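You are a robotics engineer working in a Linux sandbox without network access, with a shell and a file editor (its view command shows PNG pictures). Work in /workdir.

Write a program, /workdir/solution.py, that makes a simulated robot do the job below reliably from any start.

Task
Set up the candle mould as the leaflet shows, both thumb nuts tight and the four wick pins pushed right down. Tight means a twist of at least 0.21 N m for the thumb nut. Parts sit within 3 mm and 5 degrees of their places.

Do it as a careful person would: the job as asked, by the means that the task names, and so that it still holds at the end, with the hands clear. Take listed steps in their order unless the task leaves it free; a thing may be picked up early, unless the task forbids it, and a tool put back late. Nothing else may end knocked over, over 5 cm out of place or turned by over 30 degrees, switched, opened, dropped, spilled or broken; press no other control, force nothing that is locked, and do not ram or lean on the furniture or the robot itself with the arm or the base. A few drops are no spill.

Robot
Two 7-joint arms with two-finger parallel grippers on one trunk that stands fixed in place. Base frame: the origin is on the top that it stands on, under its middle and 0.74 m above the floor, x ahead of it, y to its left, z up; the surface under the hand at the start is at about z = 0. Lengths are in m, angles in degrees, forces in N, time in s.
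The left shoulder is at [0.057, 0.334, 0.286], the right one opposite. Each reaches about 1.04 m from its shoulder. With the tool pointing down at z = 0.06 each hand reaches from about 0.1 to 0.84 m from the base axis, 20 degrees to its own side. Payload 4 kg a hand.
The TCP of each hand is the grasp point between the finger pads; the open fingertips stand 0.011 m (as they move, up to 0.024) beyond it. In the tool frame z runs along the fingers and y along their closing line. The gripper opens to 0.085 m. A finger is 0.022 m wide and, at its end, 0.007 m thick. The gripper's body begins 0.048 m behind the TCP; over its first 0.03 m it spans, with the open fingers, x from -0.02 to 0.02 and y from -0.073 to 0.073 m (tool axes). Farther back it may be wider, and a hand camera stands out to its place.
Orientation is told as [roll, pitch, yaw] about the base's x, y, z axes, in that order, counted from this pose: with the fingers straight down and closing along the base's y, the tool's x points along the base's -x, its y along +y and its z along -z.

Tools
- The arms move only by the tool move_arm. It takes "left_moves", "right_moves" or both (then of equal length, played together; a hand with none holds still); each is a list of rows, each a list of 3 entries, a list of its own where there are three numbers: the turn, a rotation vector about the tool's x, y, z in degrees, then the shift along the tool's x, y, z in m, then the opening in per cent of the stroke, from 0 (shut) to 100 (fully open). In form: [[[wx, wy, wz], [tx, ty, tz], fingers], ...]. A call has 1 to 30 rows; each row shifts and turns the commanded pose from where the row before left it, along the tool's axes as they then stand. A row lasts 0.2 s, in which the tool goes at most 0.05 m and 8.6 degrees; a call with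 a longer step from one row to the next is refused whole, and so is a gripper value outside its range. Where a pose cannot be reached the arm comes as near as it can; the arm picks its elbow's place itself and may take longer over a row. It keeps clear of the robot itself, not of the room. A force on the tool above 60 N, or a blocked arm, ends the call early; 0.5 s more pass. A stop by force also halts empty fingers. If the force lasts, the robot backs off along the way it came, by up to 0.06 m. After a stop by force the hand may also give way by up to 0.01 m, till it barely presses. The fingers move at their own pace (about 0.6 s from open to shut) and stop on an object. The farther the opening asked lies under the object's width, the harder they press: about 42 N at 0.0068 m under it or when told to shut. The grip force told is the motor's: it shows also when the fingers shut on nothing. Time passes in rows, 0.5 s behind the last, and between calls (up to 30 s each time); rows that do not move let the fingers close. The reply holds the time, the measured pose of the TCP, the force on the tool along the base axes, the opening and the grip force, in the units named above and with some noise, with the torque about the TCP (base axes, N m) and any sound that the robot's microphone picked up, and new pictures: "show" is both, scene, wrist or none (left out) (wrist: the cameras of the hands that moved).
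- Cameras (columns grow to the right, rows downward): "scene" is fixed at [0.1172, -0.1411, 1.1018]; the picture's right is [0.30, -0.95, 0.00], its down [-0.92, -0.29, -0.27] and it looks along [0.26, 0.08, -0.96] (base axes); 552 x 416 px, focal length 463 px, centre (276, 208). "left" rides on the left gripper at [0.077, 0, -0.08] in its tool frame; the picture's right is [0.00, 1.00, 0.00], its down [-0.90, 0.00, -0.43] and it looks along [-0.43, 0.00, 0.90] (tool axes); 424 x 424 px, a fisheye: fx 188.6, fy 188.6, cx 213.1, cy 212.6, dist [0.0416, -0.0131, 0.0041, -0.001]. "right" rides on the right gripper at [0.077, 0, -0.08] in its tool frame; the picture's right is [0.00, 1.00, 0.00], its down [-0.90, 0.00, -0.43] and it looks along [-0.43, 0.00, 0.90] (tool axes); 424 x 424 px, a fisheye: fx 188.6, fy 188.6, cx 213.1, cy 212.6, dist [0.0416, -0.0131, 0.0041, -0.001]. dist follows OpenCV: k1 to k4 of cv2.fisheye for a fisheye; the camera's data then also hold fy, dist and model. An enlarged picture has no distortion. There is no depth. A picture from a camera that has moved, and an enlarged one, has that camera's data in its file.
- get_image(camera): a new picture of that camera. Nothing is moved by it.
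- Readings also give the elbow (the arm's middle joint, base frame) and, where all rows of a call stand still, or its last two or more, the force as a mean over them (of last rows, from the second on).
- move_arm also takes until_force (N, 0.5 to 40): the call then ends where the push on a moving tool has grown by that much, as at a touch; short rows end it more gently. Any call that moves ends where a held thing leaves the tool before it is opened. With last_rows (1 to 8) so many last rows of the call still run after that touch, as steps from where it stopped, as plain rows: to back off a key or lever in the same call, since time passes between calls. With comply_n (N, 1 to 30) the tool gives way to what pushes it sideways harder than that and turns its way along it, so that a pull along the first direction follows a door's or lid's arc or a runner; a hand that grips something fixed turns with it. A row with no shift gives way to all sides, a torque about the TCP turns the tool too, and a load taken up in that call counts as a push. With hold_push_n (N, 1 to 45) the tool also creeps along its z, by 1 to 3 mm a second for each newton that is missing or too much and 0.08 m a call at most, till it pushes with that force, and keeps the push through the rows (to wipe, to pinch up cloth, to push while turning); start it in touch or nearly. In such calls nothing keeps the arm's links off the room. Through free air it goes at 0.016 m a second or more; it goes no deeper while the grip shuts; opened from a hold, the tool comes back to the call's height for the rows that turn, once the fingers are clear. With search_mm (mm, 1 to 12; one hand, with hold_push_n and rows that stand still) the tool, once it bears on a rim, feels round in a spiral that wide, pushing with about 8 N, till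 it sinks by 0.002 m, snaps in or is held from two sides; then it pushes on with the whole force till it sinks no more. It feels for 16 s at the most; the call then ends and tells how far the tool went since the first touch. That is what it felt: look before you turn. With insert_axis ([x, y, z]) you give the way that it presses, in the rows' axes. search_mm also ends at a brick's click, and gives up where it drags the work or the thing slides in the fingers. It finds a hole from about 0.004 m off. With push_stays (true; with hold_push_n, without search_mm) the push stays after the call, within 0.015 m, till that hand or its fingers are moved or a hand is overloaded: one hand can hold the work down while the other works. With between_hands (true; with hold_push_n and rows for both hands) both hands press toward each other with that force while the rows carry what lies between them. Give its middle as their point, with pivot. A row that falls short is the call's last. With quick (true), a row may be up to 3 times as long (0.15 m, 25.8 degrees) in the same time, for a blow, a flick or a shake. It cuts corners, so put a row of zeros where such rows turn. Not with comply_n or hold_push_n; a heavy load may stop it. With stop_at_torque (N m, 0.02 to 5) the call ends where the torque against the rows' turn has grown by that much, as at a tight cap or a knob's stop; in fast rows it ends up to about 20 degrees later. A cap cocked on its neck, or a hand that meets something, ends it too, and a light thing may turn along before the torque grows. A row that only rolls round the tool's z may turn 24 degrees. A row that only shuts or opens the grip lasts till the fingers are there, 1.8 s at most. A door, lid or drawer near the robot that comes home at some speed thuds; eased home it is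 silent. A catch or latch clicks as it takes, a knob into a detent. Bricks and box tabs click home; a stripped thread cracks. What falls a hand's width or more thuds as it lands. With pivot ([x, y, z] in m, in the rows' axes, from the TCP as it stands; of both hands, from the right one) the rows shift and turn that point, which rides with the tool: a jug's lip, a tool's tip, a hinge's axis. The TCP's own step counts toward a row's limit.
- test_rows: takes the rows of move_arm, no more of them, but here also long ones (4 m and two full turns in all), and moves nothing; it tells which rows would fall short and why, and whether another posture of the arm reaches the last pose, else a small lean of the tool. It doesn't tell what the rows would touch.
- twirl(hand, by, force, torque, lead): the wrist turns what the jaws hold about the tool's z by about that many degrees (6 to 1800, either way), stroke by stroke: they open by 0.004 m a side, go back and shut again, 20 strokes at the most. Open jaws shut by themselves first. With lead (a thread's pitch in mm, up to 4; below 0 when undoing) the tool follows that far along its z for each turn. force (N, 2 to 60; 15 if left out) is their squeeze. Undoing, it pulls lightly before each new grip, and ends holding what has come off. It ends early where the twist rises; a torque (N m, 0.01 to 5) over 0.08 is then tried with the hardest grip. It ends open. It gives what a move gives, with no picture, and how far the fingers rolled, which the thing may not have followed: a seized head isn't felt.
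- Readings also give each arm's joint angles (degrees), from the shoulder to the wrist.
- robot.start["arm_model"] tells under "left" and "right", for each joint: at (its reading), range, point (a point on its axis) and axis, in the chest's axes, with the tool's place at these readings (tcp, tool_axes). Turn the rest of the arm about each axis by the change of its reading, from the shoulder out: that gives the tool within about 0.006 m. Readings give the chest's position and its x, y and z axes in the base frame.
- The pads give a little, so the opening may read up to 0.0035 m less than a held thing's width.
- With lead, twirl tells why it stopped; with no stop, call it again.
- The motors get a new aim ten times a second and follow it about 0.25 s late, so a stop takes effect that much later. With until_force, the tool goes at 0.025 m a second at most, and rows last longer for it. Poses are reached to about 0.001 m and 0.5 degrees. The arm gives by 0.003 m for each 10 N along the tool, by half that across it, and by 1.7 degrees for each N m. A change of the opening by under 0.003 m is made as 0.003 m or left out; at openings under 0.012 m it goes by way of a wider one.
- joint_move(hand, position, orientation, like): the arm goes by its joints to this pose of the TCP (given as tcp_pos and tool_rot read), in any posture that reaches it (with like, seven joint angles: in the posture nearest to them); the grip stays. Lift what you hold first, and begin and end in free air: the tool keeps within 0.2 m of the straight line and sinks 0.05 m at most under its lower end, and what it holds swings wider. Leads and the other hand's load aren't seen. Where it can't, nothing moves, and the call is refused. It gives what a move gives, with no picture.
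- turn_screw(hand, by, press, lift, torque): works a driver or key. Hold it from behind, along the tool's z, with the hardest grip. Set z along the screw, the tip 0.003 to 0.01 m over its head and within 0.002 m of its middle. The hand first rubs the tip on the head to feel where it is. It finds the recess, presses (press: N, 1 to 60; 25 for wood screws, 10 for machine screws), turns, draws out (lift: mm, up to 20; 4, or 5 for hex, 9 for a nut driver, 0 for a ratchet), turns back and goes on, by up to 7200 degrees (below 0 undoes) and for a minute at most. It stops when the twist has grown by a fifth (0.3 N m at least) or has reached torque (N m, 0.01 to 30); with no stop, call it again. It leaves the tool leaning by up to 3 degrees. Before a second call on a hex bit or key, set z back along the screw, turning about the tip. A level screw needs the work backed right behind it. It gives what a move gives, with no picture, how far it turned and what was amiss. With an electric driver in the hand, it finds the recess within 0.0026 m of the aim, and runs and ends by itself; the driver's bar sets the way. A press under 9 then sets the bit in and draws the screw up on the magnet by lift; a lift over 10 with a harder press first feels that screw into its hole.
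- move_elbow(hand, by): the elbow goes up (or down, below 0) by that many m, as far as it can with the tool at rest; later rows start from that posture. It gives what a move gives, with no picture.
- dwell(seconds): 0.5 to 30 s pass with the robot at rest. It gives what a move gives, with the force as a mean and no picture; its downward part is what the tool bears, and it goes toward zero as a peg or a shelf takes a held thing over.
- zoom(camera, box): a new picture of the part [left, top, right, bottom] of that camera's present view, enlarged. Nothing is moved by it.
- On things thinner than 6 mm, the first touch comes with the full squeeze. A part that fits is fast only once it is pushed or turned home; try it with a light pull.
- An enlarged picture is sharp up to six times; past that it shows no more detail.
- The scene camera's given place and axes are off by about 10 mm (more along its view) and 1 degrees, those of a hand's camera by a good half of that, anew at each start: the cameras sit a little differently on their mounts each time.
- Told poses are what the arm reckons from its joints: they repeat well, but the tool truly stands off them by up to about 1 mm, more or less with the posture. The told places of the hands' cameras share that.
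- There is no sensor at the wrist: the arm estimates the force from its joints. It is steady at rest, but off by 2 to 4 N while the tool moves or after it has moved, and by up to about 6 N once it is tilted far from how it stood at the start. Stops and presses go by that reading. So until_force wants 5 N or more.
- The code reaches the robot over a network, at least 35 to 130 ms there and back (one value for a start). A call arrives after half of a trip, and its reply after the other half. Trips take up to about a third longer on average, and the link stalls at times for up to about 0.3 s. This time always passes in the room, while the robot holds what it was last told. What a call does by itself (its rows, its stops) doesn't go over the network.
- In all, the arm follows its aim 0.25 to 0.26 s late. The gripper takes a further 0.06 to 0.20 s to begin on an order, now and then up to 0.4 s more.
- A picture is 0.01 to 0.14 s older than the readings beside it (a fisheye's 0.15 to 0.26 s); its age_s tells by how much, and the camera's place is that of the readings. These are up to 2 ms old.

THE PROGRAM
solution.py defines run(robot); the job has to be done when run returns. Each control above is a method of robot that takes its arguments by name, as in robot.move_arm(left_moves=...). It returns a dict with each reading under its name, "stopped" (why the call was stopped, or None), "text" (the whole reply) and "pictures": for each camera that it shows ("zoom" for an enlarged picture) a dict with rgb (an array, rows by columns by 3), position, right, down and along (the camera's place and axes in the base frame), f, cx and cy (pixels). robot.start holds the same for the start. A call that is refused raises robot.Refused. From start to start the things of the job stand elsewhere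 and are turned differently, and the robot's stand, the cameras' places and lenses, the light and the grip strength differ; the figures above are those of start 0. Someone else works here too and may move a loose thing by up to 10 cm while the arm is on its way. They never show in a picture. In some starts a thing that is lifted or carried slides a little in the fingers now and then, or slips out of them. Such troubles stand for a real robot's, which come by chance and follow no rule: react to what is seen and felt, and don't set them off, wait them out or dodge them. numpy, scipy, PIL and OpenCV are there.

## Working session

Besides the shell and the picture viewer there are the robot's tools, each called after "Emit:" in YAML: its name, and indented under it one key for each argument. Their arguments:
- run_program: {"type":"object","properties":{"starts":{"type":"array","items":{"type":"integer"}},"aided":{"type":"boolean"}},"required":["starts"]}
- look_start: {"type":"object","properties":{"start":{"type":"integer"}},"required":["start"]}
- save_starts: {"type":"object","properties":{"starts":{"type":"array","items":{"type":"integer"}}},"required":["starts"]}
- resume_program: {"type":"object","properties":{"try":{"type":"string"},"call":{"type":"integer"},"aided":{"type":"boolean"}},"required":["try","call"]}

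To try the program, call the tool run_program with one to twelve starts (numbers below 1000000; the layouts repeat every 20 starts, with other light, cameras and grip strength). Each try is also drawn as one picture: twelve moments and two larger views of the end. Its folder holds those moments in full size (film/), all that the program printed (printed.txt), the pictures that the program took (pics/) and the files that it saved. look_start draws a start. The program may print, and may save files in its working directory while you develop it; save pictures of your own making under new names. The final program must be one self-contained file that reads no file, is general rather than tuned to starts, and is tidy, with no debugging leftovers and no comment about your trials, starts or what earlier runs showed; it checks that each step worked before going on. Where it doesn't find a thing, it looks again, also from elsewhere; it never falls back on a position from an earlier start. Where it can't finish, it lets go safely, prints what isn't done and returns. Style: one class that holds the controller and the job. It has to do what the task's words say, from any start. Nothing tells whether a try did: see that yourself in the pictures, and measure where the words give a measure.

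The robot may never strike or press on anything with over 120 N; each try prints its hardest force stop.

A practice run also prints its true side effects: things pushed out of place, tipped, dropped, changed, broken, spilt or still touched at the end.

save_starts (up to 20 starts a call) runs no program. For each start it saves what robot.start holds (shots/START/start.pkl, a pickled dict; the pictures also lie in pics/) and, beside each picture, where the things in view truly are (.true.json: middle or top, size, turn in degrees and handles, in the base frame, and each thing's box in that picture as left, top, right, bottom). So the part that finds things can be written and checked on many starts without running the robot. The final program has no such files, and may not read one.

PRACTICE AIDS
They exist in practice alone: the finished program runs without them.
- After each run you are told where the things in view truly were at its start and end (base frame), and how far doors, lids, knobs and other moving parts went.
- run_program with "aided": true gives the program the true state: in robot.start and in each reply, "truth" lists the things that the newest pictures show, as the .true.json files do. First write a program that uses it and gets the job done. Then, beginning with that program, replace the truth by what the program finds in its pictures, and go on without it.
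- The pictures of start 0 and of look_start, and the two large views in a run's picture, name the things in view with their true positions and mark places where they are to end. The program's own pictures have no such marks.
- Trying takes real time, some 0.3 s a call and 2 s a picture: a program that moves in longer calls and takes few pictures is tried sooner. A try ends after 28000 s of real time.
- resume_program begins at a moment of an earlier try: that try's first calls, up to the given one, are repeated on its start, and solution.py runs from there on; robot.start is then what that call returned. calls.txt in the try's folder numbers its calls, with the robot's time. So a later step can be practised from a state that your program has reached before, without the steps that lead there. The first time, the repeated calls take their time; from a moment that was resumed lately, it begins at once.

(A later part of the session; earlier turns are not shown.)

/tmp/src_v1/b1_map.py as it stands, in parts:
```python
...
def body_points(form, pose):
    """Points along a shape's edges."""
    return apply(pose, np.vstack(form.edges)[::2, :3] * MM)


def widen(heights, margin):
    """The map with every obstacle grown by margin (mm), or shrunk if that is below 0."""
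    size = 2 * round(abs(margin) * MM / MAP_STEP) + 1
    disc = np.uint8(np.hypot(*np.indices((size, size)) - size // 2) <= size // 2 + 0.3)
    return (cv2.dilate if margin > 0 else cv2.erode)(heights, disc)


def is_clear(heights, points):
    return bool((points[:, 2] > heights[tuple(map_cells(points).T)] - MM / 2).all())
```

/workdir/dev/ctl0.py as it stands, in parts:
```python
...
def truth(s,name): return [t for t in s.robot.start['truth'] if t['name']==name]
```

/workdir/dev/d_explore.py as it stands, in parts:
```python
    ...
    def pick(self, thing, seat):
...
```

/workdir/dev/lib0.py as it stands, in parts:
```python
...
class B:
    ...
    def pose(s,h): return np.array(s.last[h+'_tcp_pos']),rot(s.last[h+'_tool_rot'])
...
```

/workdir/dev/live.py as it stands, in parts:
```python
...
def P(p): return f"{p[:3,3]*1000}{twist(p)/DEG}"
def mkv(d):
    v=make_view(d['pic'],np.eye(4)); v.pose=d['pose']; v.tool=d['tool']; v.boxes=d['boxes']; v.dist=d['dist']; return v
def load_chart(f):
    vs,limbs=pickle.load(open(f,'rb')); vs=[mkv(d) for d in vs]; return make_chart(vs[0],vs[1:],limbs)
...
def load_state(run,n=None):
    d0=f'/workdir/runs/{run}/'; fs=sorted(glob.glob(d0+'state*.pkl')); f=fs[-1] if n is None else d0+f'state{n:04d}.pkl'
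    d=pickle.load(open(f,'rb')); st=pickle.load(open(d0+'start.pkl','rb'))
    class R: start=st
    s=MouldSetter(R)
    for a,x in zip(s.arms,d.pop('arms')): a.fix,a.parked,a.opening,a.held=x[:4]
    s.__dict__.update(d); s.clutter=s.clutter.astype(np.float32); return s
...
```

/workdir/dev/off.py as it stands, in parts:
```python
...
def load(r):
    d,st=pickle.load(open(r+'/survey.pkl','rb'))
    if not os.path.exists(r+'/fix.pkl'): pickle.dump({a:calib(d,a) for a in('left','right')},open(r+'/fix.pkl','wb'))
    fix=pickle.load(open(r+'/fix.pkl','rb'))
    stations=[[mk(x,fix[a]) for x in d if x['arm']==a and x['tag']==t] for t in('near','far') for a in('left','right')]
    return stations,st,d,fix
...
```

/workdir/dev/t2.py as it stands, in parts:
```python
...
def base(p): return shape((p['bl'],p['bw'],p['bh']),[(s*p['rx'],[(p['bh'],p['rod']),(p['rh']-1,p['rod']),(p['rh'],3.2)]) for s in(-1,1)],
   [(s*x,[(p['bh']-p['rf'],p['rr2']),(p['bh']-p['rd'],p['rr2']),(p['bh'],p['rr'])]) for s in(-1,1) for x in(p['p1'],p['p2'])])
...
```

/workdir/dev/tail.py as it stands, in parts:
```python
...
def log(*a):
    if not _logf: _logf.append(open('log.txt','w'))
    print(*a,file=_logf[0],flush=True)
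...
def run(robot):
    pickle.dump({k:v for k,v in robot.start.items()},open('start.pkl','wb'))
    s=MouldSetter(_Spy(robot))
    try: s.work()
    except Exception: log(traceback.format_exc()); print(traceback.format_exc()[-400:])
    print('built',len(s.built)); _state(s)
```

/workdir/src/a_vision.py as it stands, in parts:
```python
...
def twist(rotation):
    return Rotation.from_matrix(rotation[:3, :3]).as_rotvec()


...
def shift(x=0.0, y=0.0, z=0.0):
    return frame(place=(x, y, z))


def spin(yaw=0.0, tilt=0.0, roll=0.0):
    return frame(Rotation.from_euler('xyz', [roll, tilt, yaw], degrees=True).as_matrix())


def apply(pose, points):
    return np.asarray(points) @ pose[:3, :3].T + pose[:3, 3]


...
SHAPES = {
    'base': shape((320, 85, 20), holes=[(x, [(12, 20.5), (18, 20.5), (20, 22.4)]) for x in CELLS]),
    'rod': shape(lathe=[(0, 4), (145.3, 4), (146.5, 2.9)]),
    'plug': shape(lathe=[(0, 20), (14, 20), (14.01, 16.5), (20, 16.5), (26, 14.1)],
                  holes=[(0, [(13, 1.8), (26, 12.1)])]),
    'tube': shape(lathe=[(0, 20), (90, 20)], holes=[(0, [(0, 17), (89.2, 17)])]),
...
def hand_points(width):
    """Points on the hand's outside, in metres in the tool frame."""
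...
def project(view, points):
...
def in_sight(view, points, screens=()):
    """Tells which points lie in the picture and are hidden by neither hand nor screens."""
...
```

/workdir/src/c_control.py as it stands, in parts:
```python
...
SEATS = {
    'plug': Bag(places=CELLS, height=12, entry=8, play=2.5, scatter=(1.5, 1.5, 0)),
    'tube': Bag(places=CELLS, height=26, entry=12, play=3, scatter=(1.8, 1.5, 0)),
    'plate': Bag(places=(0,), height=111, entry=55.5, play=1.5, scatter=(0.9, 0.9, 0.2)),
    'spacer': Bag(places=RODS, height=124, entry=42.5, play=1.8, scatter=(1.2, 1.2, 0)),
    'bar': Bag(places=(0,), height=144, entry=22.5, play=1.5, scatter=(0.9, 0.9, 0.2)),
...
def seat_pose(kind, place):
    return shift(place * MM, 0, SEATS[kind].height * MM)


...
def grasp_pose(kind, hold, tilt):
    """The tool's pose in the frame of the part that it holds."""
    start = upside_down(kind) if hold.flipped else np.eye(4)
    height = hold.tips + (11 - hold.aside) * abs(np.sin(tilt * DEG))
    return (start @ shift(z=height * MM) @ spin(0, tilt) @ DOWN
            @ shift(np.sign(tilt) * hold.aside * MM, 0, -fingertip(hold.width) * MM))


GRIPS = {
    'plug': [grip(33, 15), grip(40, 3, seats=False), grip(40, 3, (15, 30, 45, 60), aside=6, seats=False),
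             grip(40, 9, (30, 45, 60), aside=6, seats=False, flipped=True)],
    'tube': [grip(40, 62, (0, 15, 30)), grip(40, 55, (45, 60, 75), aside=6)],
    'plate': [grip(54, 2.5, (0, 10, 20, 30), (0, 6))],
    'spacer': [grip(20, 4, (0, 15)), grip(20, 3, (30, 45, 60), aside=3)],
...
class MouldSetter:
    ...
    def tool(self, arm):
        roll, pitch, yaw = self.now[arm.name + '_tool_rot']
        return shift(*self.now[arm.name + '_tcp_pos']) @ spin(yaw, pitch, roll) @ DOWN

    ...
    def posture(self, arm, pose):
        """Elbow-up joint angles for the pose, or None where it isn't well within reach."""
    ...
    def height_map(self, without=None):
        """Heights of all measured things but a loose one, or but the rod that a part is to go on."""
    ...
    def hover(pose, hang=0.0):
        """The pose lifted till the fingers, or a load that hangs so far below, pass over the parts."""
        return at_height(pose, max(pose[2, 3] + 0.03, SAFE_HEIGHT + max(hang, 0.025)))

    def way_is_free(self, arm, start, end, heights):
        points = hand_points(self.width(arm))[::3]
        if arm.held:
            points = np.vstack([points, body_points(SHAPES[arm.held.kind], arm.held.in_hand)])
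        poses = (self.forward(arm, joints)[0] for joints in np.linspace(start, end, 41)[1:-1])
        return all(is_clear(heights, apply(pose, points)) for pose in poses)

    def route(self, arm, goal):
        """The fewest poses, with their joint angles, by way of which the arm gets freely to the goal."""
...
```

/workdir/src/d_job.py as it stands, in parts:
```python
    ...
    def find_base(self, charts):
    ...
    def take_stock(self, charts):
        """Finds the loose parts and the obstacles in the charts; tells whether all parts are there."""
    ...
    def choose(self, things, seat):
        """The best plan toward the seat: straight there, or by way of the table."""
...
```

```bash
cd /workdir && grep -h -A14 -E 'engage .* nut' runs/017_start1{20,31}/log.txt | cut -c1-330 | head -48
```

```text
  engage 253s nut nudge [1.6 0.9 0. ][ 0. -0. -0.] at [ 0.9 -0.2  6.3]
      #504 t1187 move_ l until=7 [ 387.6 -178.8  190.2] [ -0.4   2.6 120.6] F[ 1.3 -1.2  1.4] T[ 1 10 29] w30.0 g39 stopped in row 3 (left hand): TOUCH
    fit look_in_hand nut #505 [ 0.1 -0.3  0. ][ 0.  -0.7  0. ] m0.94 n129
  lower 28s nut[-0.8 -0.9  6.3][ 0.1 -1.   0. ]
      #506 t1209 twirl l by=240 force=20 torqu=0.4 lead=1.25 [ 387.3 -177.7  190.2] [-2.9  0.7 60.2] F[ 0.7 -1.9 -1.9] T[22 -3 29] w44.8 g0  fingers rolled: 240.0 strokes: 3
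      #507 t1210 move_ l  [ 387.6 -177.5  210. ] [-2.9  0.8 60.2] F[-0.3 -0.8 -1.9] T[-11   5  16] w44.8 g0 
      #508 t1212 move_ l  [ 387.4 -177.6  224.6] [-2.8  0.7 60.2] F[ 1.8 -2.6 -1.3] T[18 10 10] w44.8 g0 
    fit inspect nut #509 [ 0.6 -0.3  5.6][-0.4 -0.2 -0. ] m0.97 n140
  install 487s =========== nut -137.5 done at call 509, t 1212, real 3244
  plan 1s left cost 0.6 pick 0.0 put 0.0 w30 tilt 0 nut at [ 287.8 -276.3    0. ]
      #510 t1217 move_ l  [ 387.6 -177.6  224.6] [-2.9  0.7 60.2] F[ 1.8 -2.5 -1.1] T[16 11 10] w42.0 g0 
      #511 t1219 joint l  [ 287.7 -276.2  225. ] [ 0.1  0.  50. ] F[ 1.2 -1.  -0.2] T[ 3 13  3] w42.0 g0 
    fit locate nut #513 [-0.5 -0.9 -0.1][ 0. -0. -0.] m0.88 n119
      #514 t1224 move_ l  [ 287.8 -277.1  224.7] [ 0.   0.1 50.1] F[ 1.7 -0.3 -0.9] T[-17  26   5] w42.0 g0 
      #515 t1232 move_ l until=9 [ 287.7 -276.6   54.2] [-0.1 -0.2 49.8] F[ 1.5 -1.3 -1.2] T[10 30 15] w42.0 g0 
--
  engage 190s nut nudge [ 1.8 -0.4  0. ][-0.  0. -0.] at [0.3 0.7 7.1]
      #546 t1294 move_ l until=7 [382.   97.3 189.1] [  0.    0.9 141.4] F[0.8 1.9 0.5] T[-40   2  51] w28.8 g39 stopped in row 2 (left hand): TOUCH
    fit look_in_hand nut #547 [ 0.1 -0.1 -0. ][-0.1 -0.1 -0. ] m0.91 n118
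  lower 30s nut[ 0.2 -0.7  7.2][ 0.  -1.   0.2]
      #548 t1316 twirl l by=240 force=20 torqu=0.4 lead=1.25 [381.6  97.2 188.7] [-1.5  0.5 81.1] F[ 1.6  0.  -3.3] T[-19  15  17] w44.4 g0  fingers rolled: 240.0 strokes: 3
      #549 t1318 move_ l  [381.3  97.1 208.9] [-1.6  0.5 81.2] F[ 0.8 -0.3 -2.2] T[-6 -3 21] w44.4 g0 
      #550 t1319 move_ l  [381.8  97.8 225. ] [-1.6  0.5 81.1] F[ 0.9 -0.3 -2.3] T[-6 -2 14] w44.4 g0 
    fit inspect nut #551 [ 1.   0.2 -1.8][0.1 0.  0. ] m0.31 n44
  install 447s =========== nut 137.5 done at call 551, t 1319, real 3692
  plan 3s right cost 1.4 pick 0.0 put 0.0 w14 tilt 0 pin at [ 443.  -293.1    6. ]
      #552 t1325 move_ r  [  55.2 -595.4  419.6] [  0.1  -0.1 178.9] F[2.8 0.7 1.6] T[-17  48  11] w25.6 g0 
      #553 t1331 joint l  [ 65.2 594.5 420.2] [ -0.1   0.  179.3] F[ 2.8  0.5 -2.1] T[-34  41  12] w44.4 g0 
      #555 t1338 joint r  [ 442.6 -293.3  224.9] [  -0.1   -0.1 -109.9] F[ 1.5 -0.4  0.7] T[10  9 12] w25.6 g0 
    fit locate pin #557 [0.5 2.2 0.1][0.5 1.  0. ] m0.88 n117
      #558 t1343 move_ r  [ 443.6 -290.2  224.9] [  -0.1    0.  -110. ] F[0.6 0.  0.7] T[ 0  3 15] w25.6 g0 
--
  engage 41s nut nudge [0. 0. 0.][ 0.  0. -0.] at [-0.6  0.9  6.4]
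      #487 t1100 move_ l until=7 [ 367.  -159.7  189.1] [ -0.4   2.  120. ] F[-0.3  0.1  2.6] T[ -4 -15   6] w29.1 g43 stopped in row 3 (left hand): TOUCH
    fit look_in_hand nut #488 [-0.3  0.  -0.1][-0.1 -0.8 -0. ] m0.96 n127
  lower 36s nut[1.  0.1 6.5][ 0.1 -1.2 -0.4]
      #489 t1122 twirl l by=240 force=20 torqu=0.4 lead=1.25 [ 366.4 -158.9  188.9] [-2.6  0.9 60. ] F[ 0.5 -1.4  0.7] T[ 4 -4  3] w44.4 g0  fingers rolled: 240.0 strokes: 3
      #490 t1124 move_ l  [ 366.4 -159.3  209. ] [-2.7  1.  60. ] F[-0.9 -2.2  0.7] T[26 -1 -5] w44.4 g0 
      #491 t1126 move_ l  [ 367.1 -158.9  224.8] [-2.4  0.5 60. ] F[-0.1 -1.3  0.3] T[ 1 -4 -1] w44.4 g0 
    fit inspect nut #492 [ 0.2 -0.7  5.1][-0.4 -0.3 -0. ] m0.90 n128
  install 269s =========== nut -137.5 done at call 492, t 1126, real 3102
  plan 1s left cost 0.8 pick 0.0 put 0.0 w30 tilt 0 nut at [ 351.5 -264.1    0. ]
      #493 t1131 move_ l  [ 366.8 -159.   224.6] [-2.5  0.6 60. ] F[-0.1 -1.3  0.7] T[11  2 -4] w41.1 g0 
      #494 t1134 joint l  [ 351.4 -264.2  224.7] [ 0.2  0.1 30.2] F[ 0.5 -0.1  1.2] T[-5  5 12] w41.1 g0 
    fit locate nut #496 [ 1.2 -0.3 -0.1][ 0.  0. -0.] m0.91 n124
      #497 t1140 move_ l  [ 352.1 -265.   225.9] [-0.2 -0.3 29.8] F[-1.  -0.5  1. ] T[ 14 -23   6] w41.1 g0 
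      #498 t1148 move_ l until=9 [ 353.4 -264.1   51.8] [-0.1  0.2 29.8] F[ 0.5 -1.4  1.1] T[18  1 20] w41.1 g0 
--
```

```bash
cd /workdir && ls /tmp/*.pkl | head -40; rm -f /tmp/drop1*.pkl; time python dev/t16.py; grep DROPPED runs/016_start1{06,10}/log.txt; python - <<'E'
import pickle,numpy as np
for r in (106,110):
    for t in pickle.load(open(f'/workdir/runs/016_start{r}/truth.pkl','rb')):
        if any(k in t['name'] for k in('plug','tube','pin','spacer','nut')) and 'bar' not in t['name']: print(r,t['name'],np.round(np.array(t['centre'])*1000),np.round(np.array(t['foot_top_z'])*1000),t.get('yaw'),{k:v for k,v in t.items() if k not in('name','centre','foot_top_z','yaw','box','size')})
E
```

```text
/tmp/chart_13.pkl
/tmp/chart_20.pkl
/tmp/chart_21.pkl
/tmp/chart_24.pkl
/tmp/chart_29.pkl
/tmp/chart_34.pkl
/tmp/chart_35.pkl
/tmp/chart_36.pkl
/tmp/chart_37.pkl
/tmp/chart_38.pkl
/tmp/chart_39.pkl
/tmp/chart_t7.pkl
/tmp/drop106.pkl
/tmp/drop110.pkl
/tmp/found_13.pkl
/tmp/found_20.pkl
/tmp/found_21.pkl
/tmp/found_24.pkl
/tmp/found_29.pkl
/tmp/found_34.pkl
/tmp/found_35.pkl
/tmp/found_36.pkl
/tmp/found_37.pkl
/tmp/found_38.pkl
/tmp/found_39.pkl
/tmp/found_t7.pkl
runs/016_start106/log.txt:DROPPED plug [469.2 348.9 239.2]
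runs/016_start106/log.txt:DROPPED tube [388.1 264.2 285. ]
runs/016_start106/log.txt:DROPPED spacer [ 234.8 -138.4  228.6]
runs/016_start106/log.txt:DROPPED nut [307.9 -46.7 229.7]
runs/016_start106/log.txt:DROPPED tube [315.4 269.1 285.7]
runs/016_start106/log.txt:DROPPED spacer [ 211.  -209.5  230.6]
runs/016_start106/log.txt:DROPPED nut [302.4  33.6 228.4]
runs/016_start110/log.txt:DROPPED plug [329.9 177.1 238.9]
runs/016_start110/log.txt:DROPPED tube [276.9 157.6 284.5]
runs/016_start110/log.txt:DROPPED spacer [216.9  18.6 228.7]
runs/016_start110/log.txt:DROPPED nut [ 293.8 -123.3  228.9]
runs/016_start110/log.txt:DROPPED plug [284.5   0.3 238.4]
runs/016_start110/log.txt:DROPPED tube [295.4 258.2 285.1]
runs/016_start110/log.txt:DROPPED spacer [ 473.5 -173.8  228.9]
runs/016_start110/log.txt:DROPPED nut [297.5 -69.1 228. ]
runs/016_start110/log.txt:DROPPED plug [418.1 321.3 238.8]
106 silicone plug [144. 387.  13.] [ 0. 26.] -135.0 {'tilt': 0}
106 mould tube [224. 407.  45.] [ 0. 90.] 127.0 {'tilt': 0}
106 wick pin [ 441. -142.   84.] [  6. 161.] -90.0 {'tilt': 1}
106 silicone plug [274. 341.  13.] [ 0. 26.] -93.0 {'tilt': 0}
106 mould tube [319. 357.  20.] [-6. 46.] 162.0 {'tilt': 90}
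106 wick pin [ 441. -181.   84.] [  6. 161.] -90.0 {'tilt': 1}
106 silicone plug [114. 229.  13.] [ 0. 26.] -152.0 {'tilt': 0}
106 mould tube [373. 467.  45.] [ 0. 90.] -70.0 {'tilt': 0}
106 wick pin [ 441. -220.   84.] [  6. 161.] -90.0 {'tilt': 1}
106 silicone plug [600. 463.  13.] [ 0. 26.] -97.0 {'tilt': 0}
106 mould tube [522. 436.  20.] [-2. 42.] 73.0 {'tilt': 90}
106 wick pin [ 441. -259.   84.] [  6. 161.] -90.0 {'tilt': 1}
106 spacer [ 215. -226.   10.] [ 0. 20.] -74.0 {'tilt': 0}
110 silicone plug [433. 352.  13.] [ 0. 26.] 26.0 {'tilt': 0}
110 mould tube [328. 128.  39.] [15. 64.] 84.0 {'tilt': 90}
110 wick pin [ 441. -192.   84.] [  6. 161.] -90.0 {'tilt': 1}
110 silicone plug [301. -29.  20.] [-9. 49.] -81.0 {'tilt': 87}
110 mould tube [325. 229.  30.] [-9. 69.] 22.0 {'tilt': 75}
110 wick pin [ 441. -231.   84.] [  6. 161.] -90.0 {'tilt': 1}
110 silicone plug [513. 298.  19.] [-12.  50.] 115.0 {'tilt': 111}
110 mould tube [565. 315.  45.] [ 0. 90.] 92.0 {'tilt': 0}
110 wick pin [ 441. -270.   84.] [  6. 161.] -90.0 {'tilt': 1}
110 silicone plug [187. 294.  20.] [-9. 49.] -62.0 {'tilt': 87}
110 mould tube [170. 330.  45.] [ 0. 90.] -99.0 {'tilt': 0}
110 wick pin [ 442. -309.   84.] [  6. 161.] -90.0 {'tilt': 1}
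110 spacer [185. -84.  10.] [ 0. 20.] -84.0 {'tilt': 180}
real	0m33.354s
user	0m25.366s
sys	0m8.807s
```

View /workdir/v/a.png

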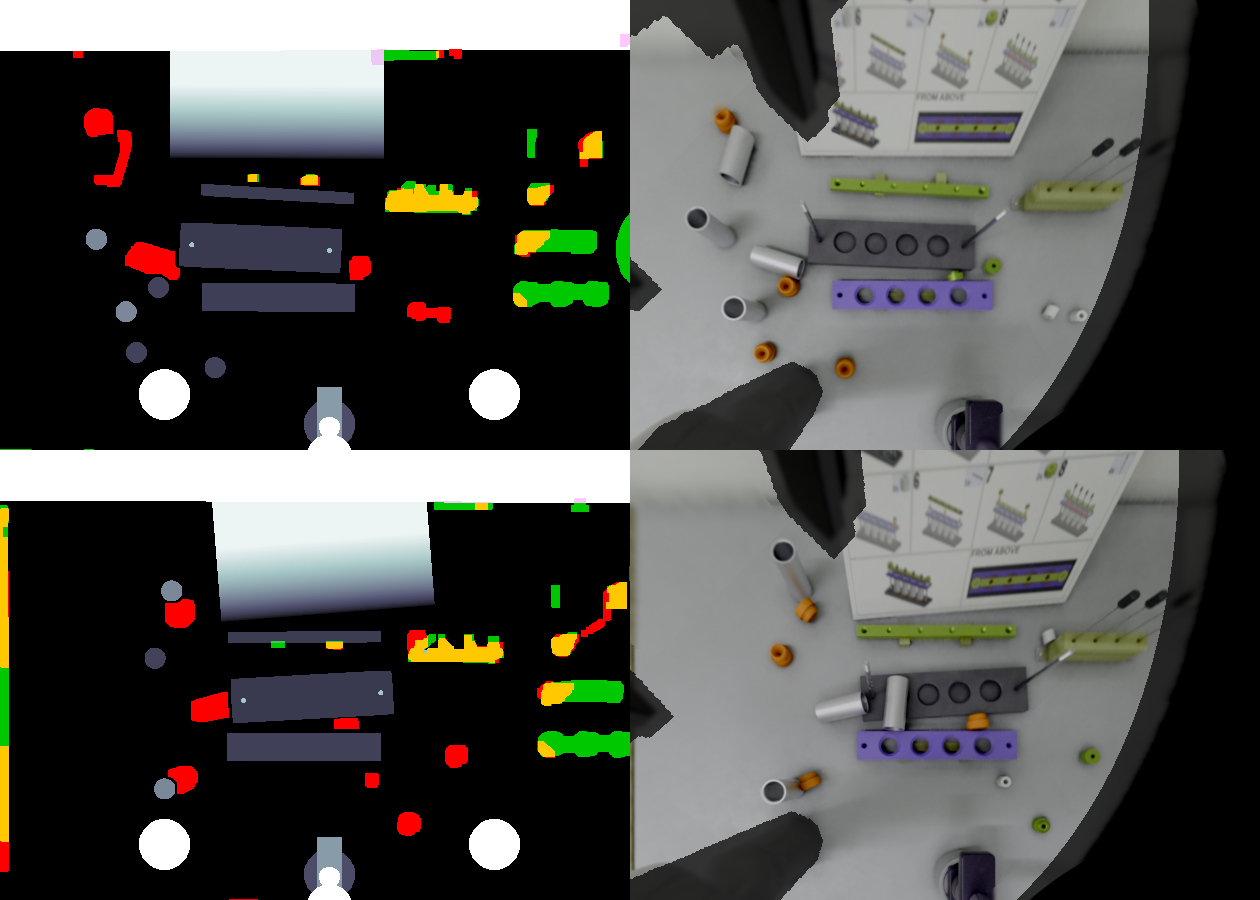

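```bash
cd /workdir && python - <<'E'
import re,glob,numpy as np
for f in sorted(glob.glob('runs/01[3-7]_start*/log.txt')):
    out=[]; armed=False; n=0
    for l in open(f):
        if l.startswith('  fetch'): armed=True; n+=1
        if 'left the tool' in l and '!!' not in l: out.append('SLIP')
        m=re.match(r'\s+fit look_in_hand (\w+) #(\d+) \[(.*?)\]\[(.*?)\] m(\S+)',l)
        if m and armed and float(m[5])>.6:
            v=np.array((m[3]+' '+m[4]).split(),float); armed=False
            out.append(f'{m[1][:3]}({v[0]:.0f},{v[2]:.0f},{v[4]:.0f})' if (abs(v[[0,2]]).max()>1.6 or abs(v[4])>2.5) else '.')
    if n: print(f[5:17],n,' '.join(out))
E
```

```text
013_start100 5 SLIP
013_start101 9 
013_start113 12 
014_start113 9 
015_start113 1 
016_start106 9 
016_start110 11 
016_start111 9 
016_start118 43 
017_start120 19 . . . . . tub(-3,2,2) . tub(-3,3,2) tub(-2,2,2) . . . bar(-0,2,-1) . . . . . .
017_start121 19 . . . . . . . tub(-3,1,2) tub(-2,1,2) . . . . . . . . . .
017_start123 18 . . . . . tub(4,-3,2) tub(-2,1,2) tub(-3,2,2) tub(-3,1,2) . . . . . . . . .
017_start124 10 . . . . bar(2,1,0) . tub(-3,2,2) . tub(-3,1,2) .
017_start125 19 . . . plu(-2,2,-1) . . . . . . . . . . . . . . .
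017_start126 5 . SLIP . . plu(0,2,-1)
017_start128 9 . . . . tub(-3,2,2) . . .
017_start131 18 . tub(-2,2,2) . tub(-3,1,2) . . . . . . pin(2,-4,-0)
```

```bash
cd /workdir && cp -r src /tmp/src_v2 && cat > /tmp/a.py <<'E'
exec(open('/workdir/dev/live.py').read())
import cProfile,pstats,resource
cv2.setNumThreads(1)
s=load_state('017_start120',None); s.built=[]; s.loose=[]
def go():
    t=time.process_time()
    C=[load_chart(f) for f in sorted(glob.glob('runs/017_start120/chart*'))[:4]]; print('charts',time.process_time()-t,resource.getrusage(0).ru_maxrss//1000); t=time.process_time()
    s.find_base(C); print('base',time.process_time()-t); t=time.process_time()
    s.take_stock(C); print('stock',time.process_time()-t,resource.getrusage(0).ru_maxrss//1000); t=time.process_time()
    for k in ('plug','tube','plate','pin'):
        p=s.choose([x for x in s.loose if x.kind==k],s.base@seat_pose(k,SEATS[k].places[0])); print(k,time.process_time()-t); t=time.process_time()
        r=s.route(p.arm,s.hover(p.pick.tool)); print('route',time.process_time()-t); t=time.process_time()
cProfile.run('go()','/tmp/prof'); pstats.Stats('/tmp/prof').sort_stats('tottime').print_stats(16)
E
python /tmp/a.py 2>&1 | cut -c1-150; python -c "import cv2;print(cv2.__version__,cv2.getNumThreads())"; env | grep -i thread
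```

```text
charts 4.790456235 427
base 11.174447609000001
stock 23.717883022000002 530
plug 2.4599220630000005
route 0.1382822819999987
tube 2.834665731000001
route 0.13934990599999963
plate 0.4592184099999983
route 0.13580515000000304
pin 2.820865400999999
route 0.13612969700000122
Mon Dec 28 17:32:14 2026    /tmp/prof

         2291210 function calls (2291038 primitive calls) in 42.169 seconds

   Ordered by: internal time
   List reduced from 443 to 16 due to restriction <16>

   ncalls  tottime  percall  cumtime  percall filename:lineno(function)
    73253    5.213    0.000    5.213    0.000 {method 'reduce' of 'numpy.ufunc' objects}
      104    4.885    0.047    4.885    0.047 {filter2D}
      614    4.715    0.008    4.715    0.008 {warpAffine}
     6353    2.226    0.000    2.942    0.000 <string>:245(project)
    24019    1.915    0.000    1.935    0.000 <string>:45(apply)
      118    1.749    0.015    6.599    0.056 <string>:335(search)
     1490    1.537    0.001    1.537    0.001 {remap}
      208    1.126    0.005    1.126    0.005 {dilate}
     1104    1.113    0.001    1.113    0.001 {blur}
     6232    0.860    0.000    1.022    0.000 <string>:783(forward)
     3329    0.787    0.000    1.381    0.000 <string>:402(map_cells)
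       92    0.738    0.008    0.738    0.008 {erode}
        4    0.735    0.184    4.381    1.095 <string>:457(make_chart)
        3    0.575    0.192    5.911    1.970 <string>:516(long_candidates)
     2639    0.553    0.000    1.918    0.001 <string>:430(is_clear)


4.12.0 2
```

```bash
cd /workdir && cat > /tmp/a.py <<'E'
exec(open('/workdir/dev/live.py').read())
s=load_state('017_start128',415); L,R=s.arms
s.now['left_tcp_pos']=[.2182,.0852,.2276]; s.now['left_tool_rot']=[-9.1,-.1,77.9]; s.now['left_width']=.0548
J=s.posture(L,s.tool(L)); print(np.degrees(J)); s.now['left_joint angles']=np.degrees(J)
print(P(L.held.in_hand))
H=np.maximum(s.height_map(),s.clutter)
for yaw in (0,180):
  for tilt in (10,-10):
    g=grasp_pose('plate',GRIPS['plate'][0],tilt); ab=s.hover(s.base@seat_pose('plate',0)@spin(yaw)@g,g[2,3])
    if norm(twist(inv(g)@inv(L.held.in_hand)))>.1: continue
    for side in(-.1,.1):
        p=shift(*(s.base[:3,1]*side+(0,0,.02)))@ab; e=s.posture(L,p)
        if e is None: print(yaw,tilt,side,None); continue
        pts=body_points(SHAPES['plate'],L.held.in_hand)
        print(yaw,tilt,side,P(p),np.degrees(e),[s.way_is_free(L,J,e,widen(H,m)) for m in(14,4)],'start',is_clear(widen(H,4),apply(s.tool(L),pts)),'end',is_clear(widen(H,4),apply(p,pts)),is_clear(widen(H,4),apply(p,hand_points(55))))
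E
python /tmp/a.py
```

```text
[ 64.5  -0.3   0.  123.7   9.3  51.6  32.2]
[-0.   0.  22.8][  0. 180.   0.]
```

```bash
cd /workdir && sed -i 's/for tilt in (10,-10)/for tilt in (0,)/' /tmp/a.py && python /tmp/a.py
```

```text
[ 64.5  -0.3   0.  123.7   9.3  51.6  32.2]
[-0.   0.  22.8][  0. 180.   0.]
0 0 -0.1 [473.4  88.3 245. ][-131.9  122.5    0. ] [30.1 26.   0.  84.3 -0.  69.8 55.7] [False, False] start True end True True
0 0 0.1 [274.   73.5 245. ][-131.9  122.5    0. ] [ 49.8   7.8   0.  110.2  -0.   62.   35.9] [False, False] start True end False True
180 0 -0.1 [473.4  88.3 245. ][-122.5 -131.9   -0. ] [  30.1   26.     0.    84.3   -0.    69.8 -124.3] [False, False] start True end True True
180 0 0.1 [274.   73.5 245. ][-122.5 -131.9   -0. ] [  49.8    7.8    0.   110.2   -0.    62.  -144.1] [False, False] start True end False True
```

```bash
cd /workdir && for r in 120 121 123 125 131; do echo == $r; grep -B1 -E 'hold_=45' runs/017_start$r/log.txt | grep -v '^--' | sed -E 's/ T\[.*\] / /; s/stopped in row.*TOUCH/TOUCH/' | cut -c7-150; done | head -60
```

```text
== 120
#582 t1400 move_ r until=15 [ 387.9 -129.9  197.2] [  -0.2    0.  -108.6] F[ 0.4 -0.1  3.1] w0.0 g29 TOUCH
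#583 t1404 move_ r hold_=45 [ 388.7 -129.4  196.7] [   0.2    0.3 -108.7] F[-7.2 -6.1 45.1] w0.0 g29 
#617 t1480 move_ r until=15 [387.  -69.4 197.2] [   0.1   -0.2 -109. ] F[0.1 1.2 1.5] w0.0 g28 TOUCH
#618 t1483 move_ r hold_=45 [387.2 -68.6 196.8] [   0.5    0.3 -109. ] F[-7.  -4.4 43.6] w0.0 g29 
#649 t1556 move_ r until=15 [385.7  -9.  197. ] [  -0.2    0.  -108.9] F[0.  0.3 2.1] w0.0 g29 TOUCH
#650 t1559 move_ r hold_=45 [385.8  -8.7 196.6] [   0.2    0.5 -108.9] F[-7.3 -7.  43.6] w0.0 g29 
#683 t1638 move_ r until=15 [384.6  50.8 196.8] [   0.1    0.2 -108.9] F[ 1.5 -1.1  1.8] w0.0 g32 TOUCH
#684 t1641 move_ r hold_=45 [385.3  51.2 196.6] [   0.2    0.3 -108.6] F[ -6.2 -10.   44.9] w0.0 g29 
== 121
#587 t1437 move_ r until=15 [ 389.7 -154.7  197.6] [ 0.   0.2 92.6] F[-0.1 -0.1  2.5] w0.0 g27 TOUCH
#588 t1440 move_ r hold_=45 [ 390.1 -154.7  197.1] [-0.5 -0.1 92.5] F[-11.   -6.6  44.2] w0.0 g23 
#619 t1511 move_ r until=15 [387.5 -94.2 197.6] [-0.1 -0.1 92.5] F[0.4 0.3 2.7] w0.0 g26 TOUCH
#620 t1515 move_ r hold_=45 [387.7 -94.2 197.2] [-0.5 -0.4 92.5] F[-10.4  -7.8  44.7] w0.0 g23 
#654 t1593 move_ r until=15 [385.9 -34.1 197.6] [ 0.1  0.1 92.7] F[-1.1 -0.3  2.2] w0.0 g26 TOUCH
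#655 t1596 move_ r hold_=45 [385.9 -34.2 197.2] [-0.2 -0.2 92.7] F[-10.2  -9.3  43.4] w0.0 g23 
#689 t1676 move_ r until=15 [382.5  25.2 197.5] [ 0.1 -0.2 92.6] F[ 0.  -1.6  1.7] w0.0 g23 TOUCH
#690 t1679 move_ r hold_=45 [382.6  25.6 197. ] [-0.2 -0.5 92.6] F[ -9.8 -13.3  45.4] w0.0 g23 
== 123
#700 t1560 move_ r until=15 [ 398.6 -166.   197.9] [ -0.1   0.2 -97.9] F[-0.9  1.9  3. ] w0.0 g20 TOUCH
#701 t1563 move_ r hold_=45 [ 398.7 -165.5  197.3] [  0.3   0.2 -98. ] F[-11.   -2.7  44.7] w0.0 g15 
#702 t1567 move_ r hold_=45 [ 398.9 -165.3  197.3] [  0.3   0.3 -98. ] F[-11.   -2.6  44.7] w0.0 g15 
#703 t1570 move_ r hold_=45 [ 398.9 -165.3  197.3] [  0.3   0.3 -98. ] F[-10.9  -2.5  44.7] w0.0 g15 
== 125
#638 t1609 move_ r until=15 [ 334.5 -102.7  197.6] [   0.1   -0.1 -104.5] F[0.2 0.2 4.1] w0.0 g28 TOUCH
#639 t1612 move_ r hold_=45 [ 334.8 -102.4  197.1] [   0.5    0.4 -104.4] F[-6.  -5.4 44.7] w0.0 g30 
#673 t1690 move_ r until=15 [328.9 -42.6 197.8] [   0.1    0.1 -104.6] F[0.2 0.1 2.9] w0.0 g32 TOUCH
#674 t1693 move_ r hold_=45 [329.6 -41.8 197.3] [   0.5    0.6 -104.7] F[-4.8 -7.7 45.1] w0.0 g29 
#675 t1696 move_ r hold_=45 [329.6 -41.6 197.3] [   0.5    0.6 -104.7] F[-4.9 -7.3 45. ] w0.0 g30 
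#676 t1699 move_ r hold_=45 [329.5 -41.5 197.3] [   0.5    0.7 -104.7] F[-5.6 -6.2 44.9] w0.0 g30 
== 131
#560 t1307 move_ r until=15 [ 364.1 -112.4  198. ] [   0.1    0.  -109.5] F[0.7 0.8 1.2] w0.0 g31 TOUCH
#561 t1310 move_ r hold_=45 [ 365.7 -112.   197.5] [   0.6    0.4 -109.6] F[-7.  -6.9 43.7] w0.0 g34 
#595 t1390 move_ r until=15 [364.6 -52.1 197.7] [ -0.2   0.1 -59.4] F[-2.  -0.2  3.3] w0.0 g32 TOUCH
#596 t1393 move_ r hold_=45 [365.6 -51.8 197.5] [  0.5   0.  -59.6] F[-8.3 -9.  44. ] w0.0 g34 
#630 t1473 move_ r until=15 [363.3   8.1 197.9] [   0.2   -0.1 -109.7] F[0.9 0.  1.7] w0.0 g32 TOUCH
#631 t1476 move_ r hold_=45 [364.9   8.7 197.6] [   0.5    0.6 -109.7] F[-6.5 -9.  45.4] w0.0 g33 
#665 t1556 move_ r until=15 [363.3  68.6 197.9] [   0.2    0.3 -109.8] F[-1.5 -0.9  2.5] w0.0 g34 TOUCH
#666 t1559 move_ r hold_=45 [364.1  68.8 197.4] [   0.5    0.9 -109.8] F[ -9.6 -12.4  46.6] w0.0 g34 
```

```bash
cd /workdir && cat > /tmp/a.py <<'E'
exec(open('/workdir/dev/live.py').read())
rows=[]
for r,spots in ((106,[(.30,-.005),(.32,-.085),(.23,-.2),(.522,.436)]),(110,[(.24,-.28),(.10,-.18),(.513,.298),(.187,.294)])):
    C=[[mkv(d) for d in pickle.load(open(f,'rb'))[0]] for f in sorted(glob.glob(f'runs/016_start{r}/chart*'))[-7:]]
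    for p in spots:
        p=np.array([*p,.01]); ims=[]
        for vs in sorted(C,key=lambda vs:norm(vs[0].pose[:3,3]-p)):
            ts=[t for t in vs[1:] if in_sight(t,p[None]).all()]
            if ts and len(ims)<4:
                t=min(ts,key=lambda t:abs(project(t,p)-212).max()); u=project(t,p)
                ims.append(cv2.resize(cv2.getRectSubPix(t.rgb,(90,90),tuple(u)),(160,160),interpolation=cv2.INTER_CUBIC))
        ims+=[ims[0]*0]*(4-len(ims)); rows.append(np.hstack(ims))
im=np.hstack([np.vstack(rows[:4]),np.vstack(rows[4:])]); cv2.imwrite('v/a.png',(np.clip(im[...,::-1]/255,0,1)**.7*255).astype(np.uint8))
E
python /tmp/a.py
```

```text
(no output)
```

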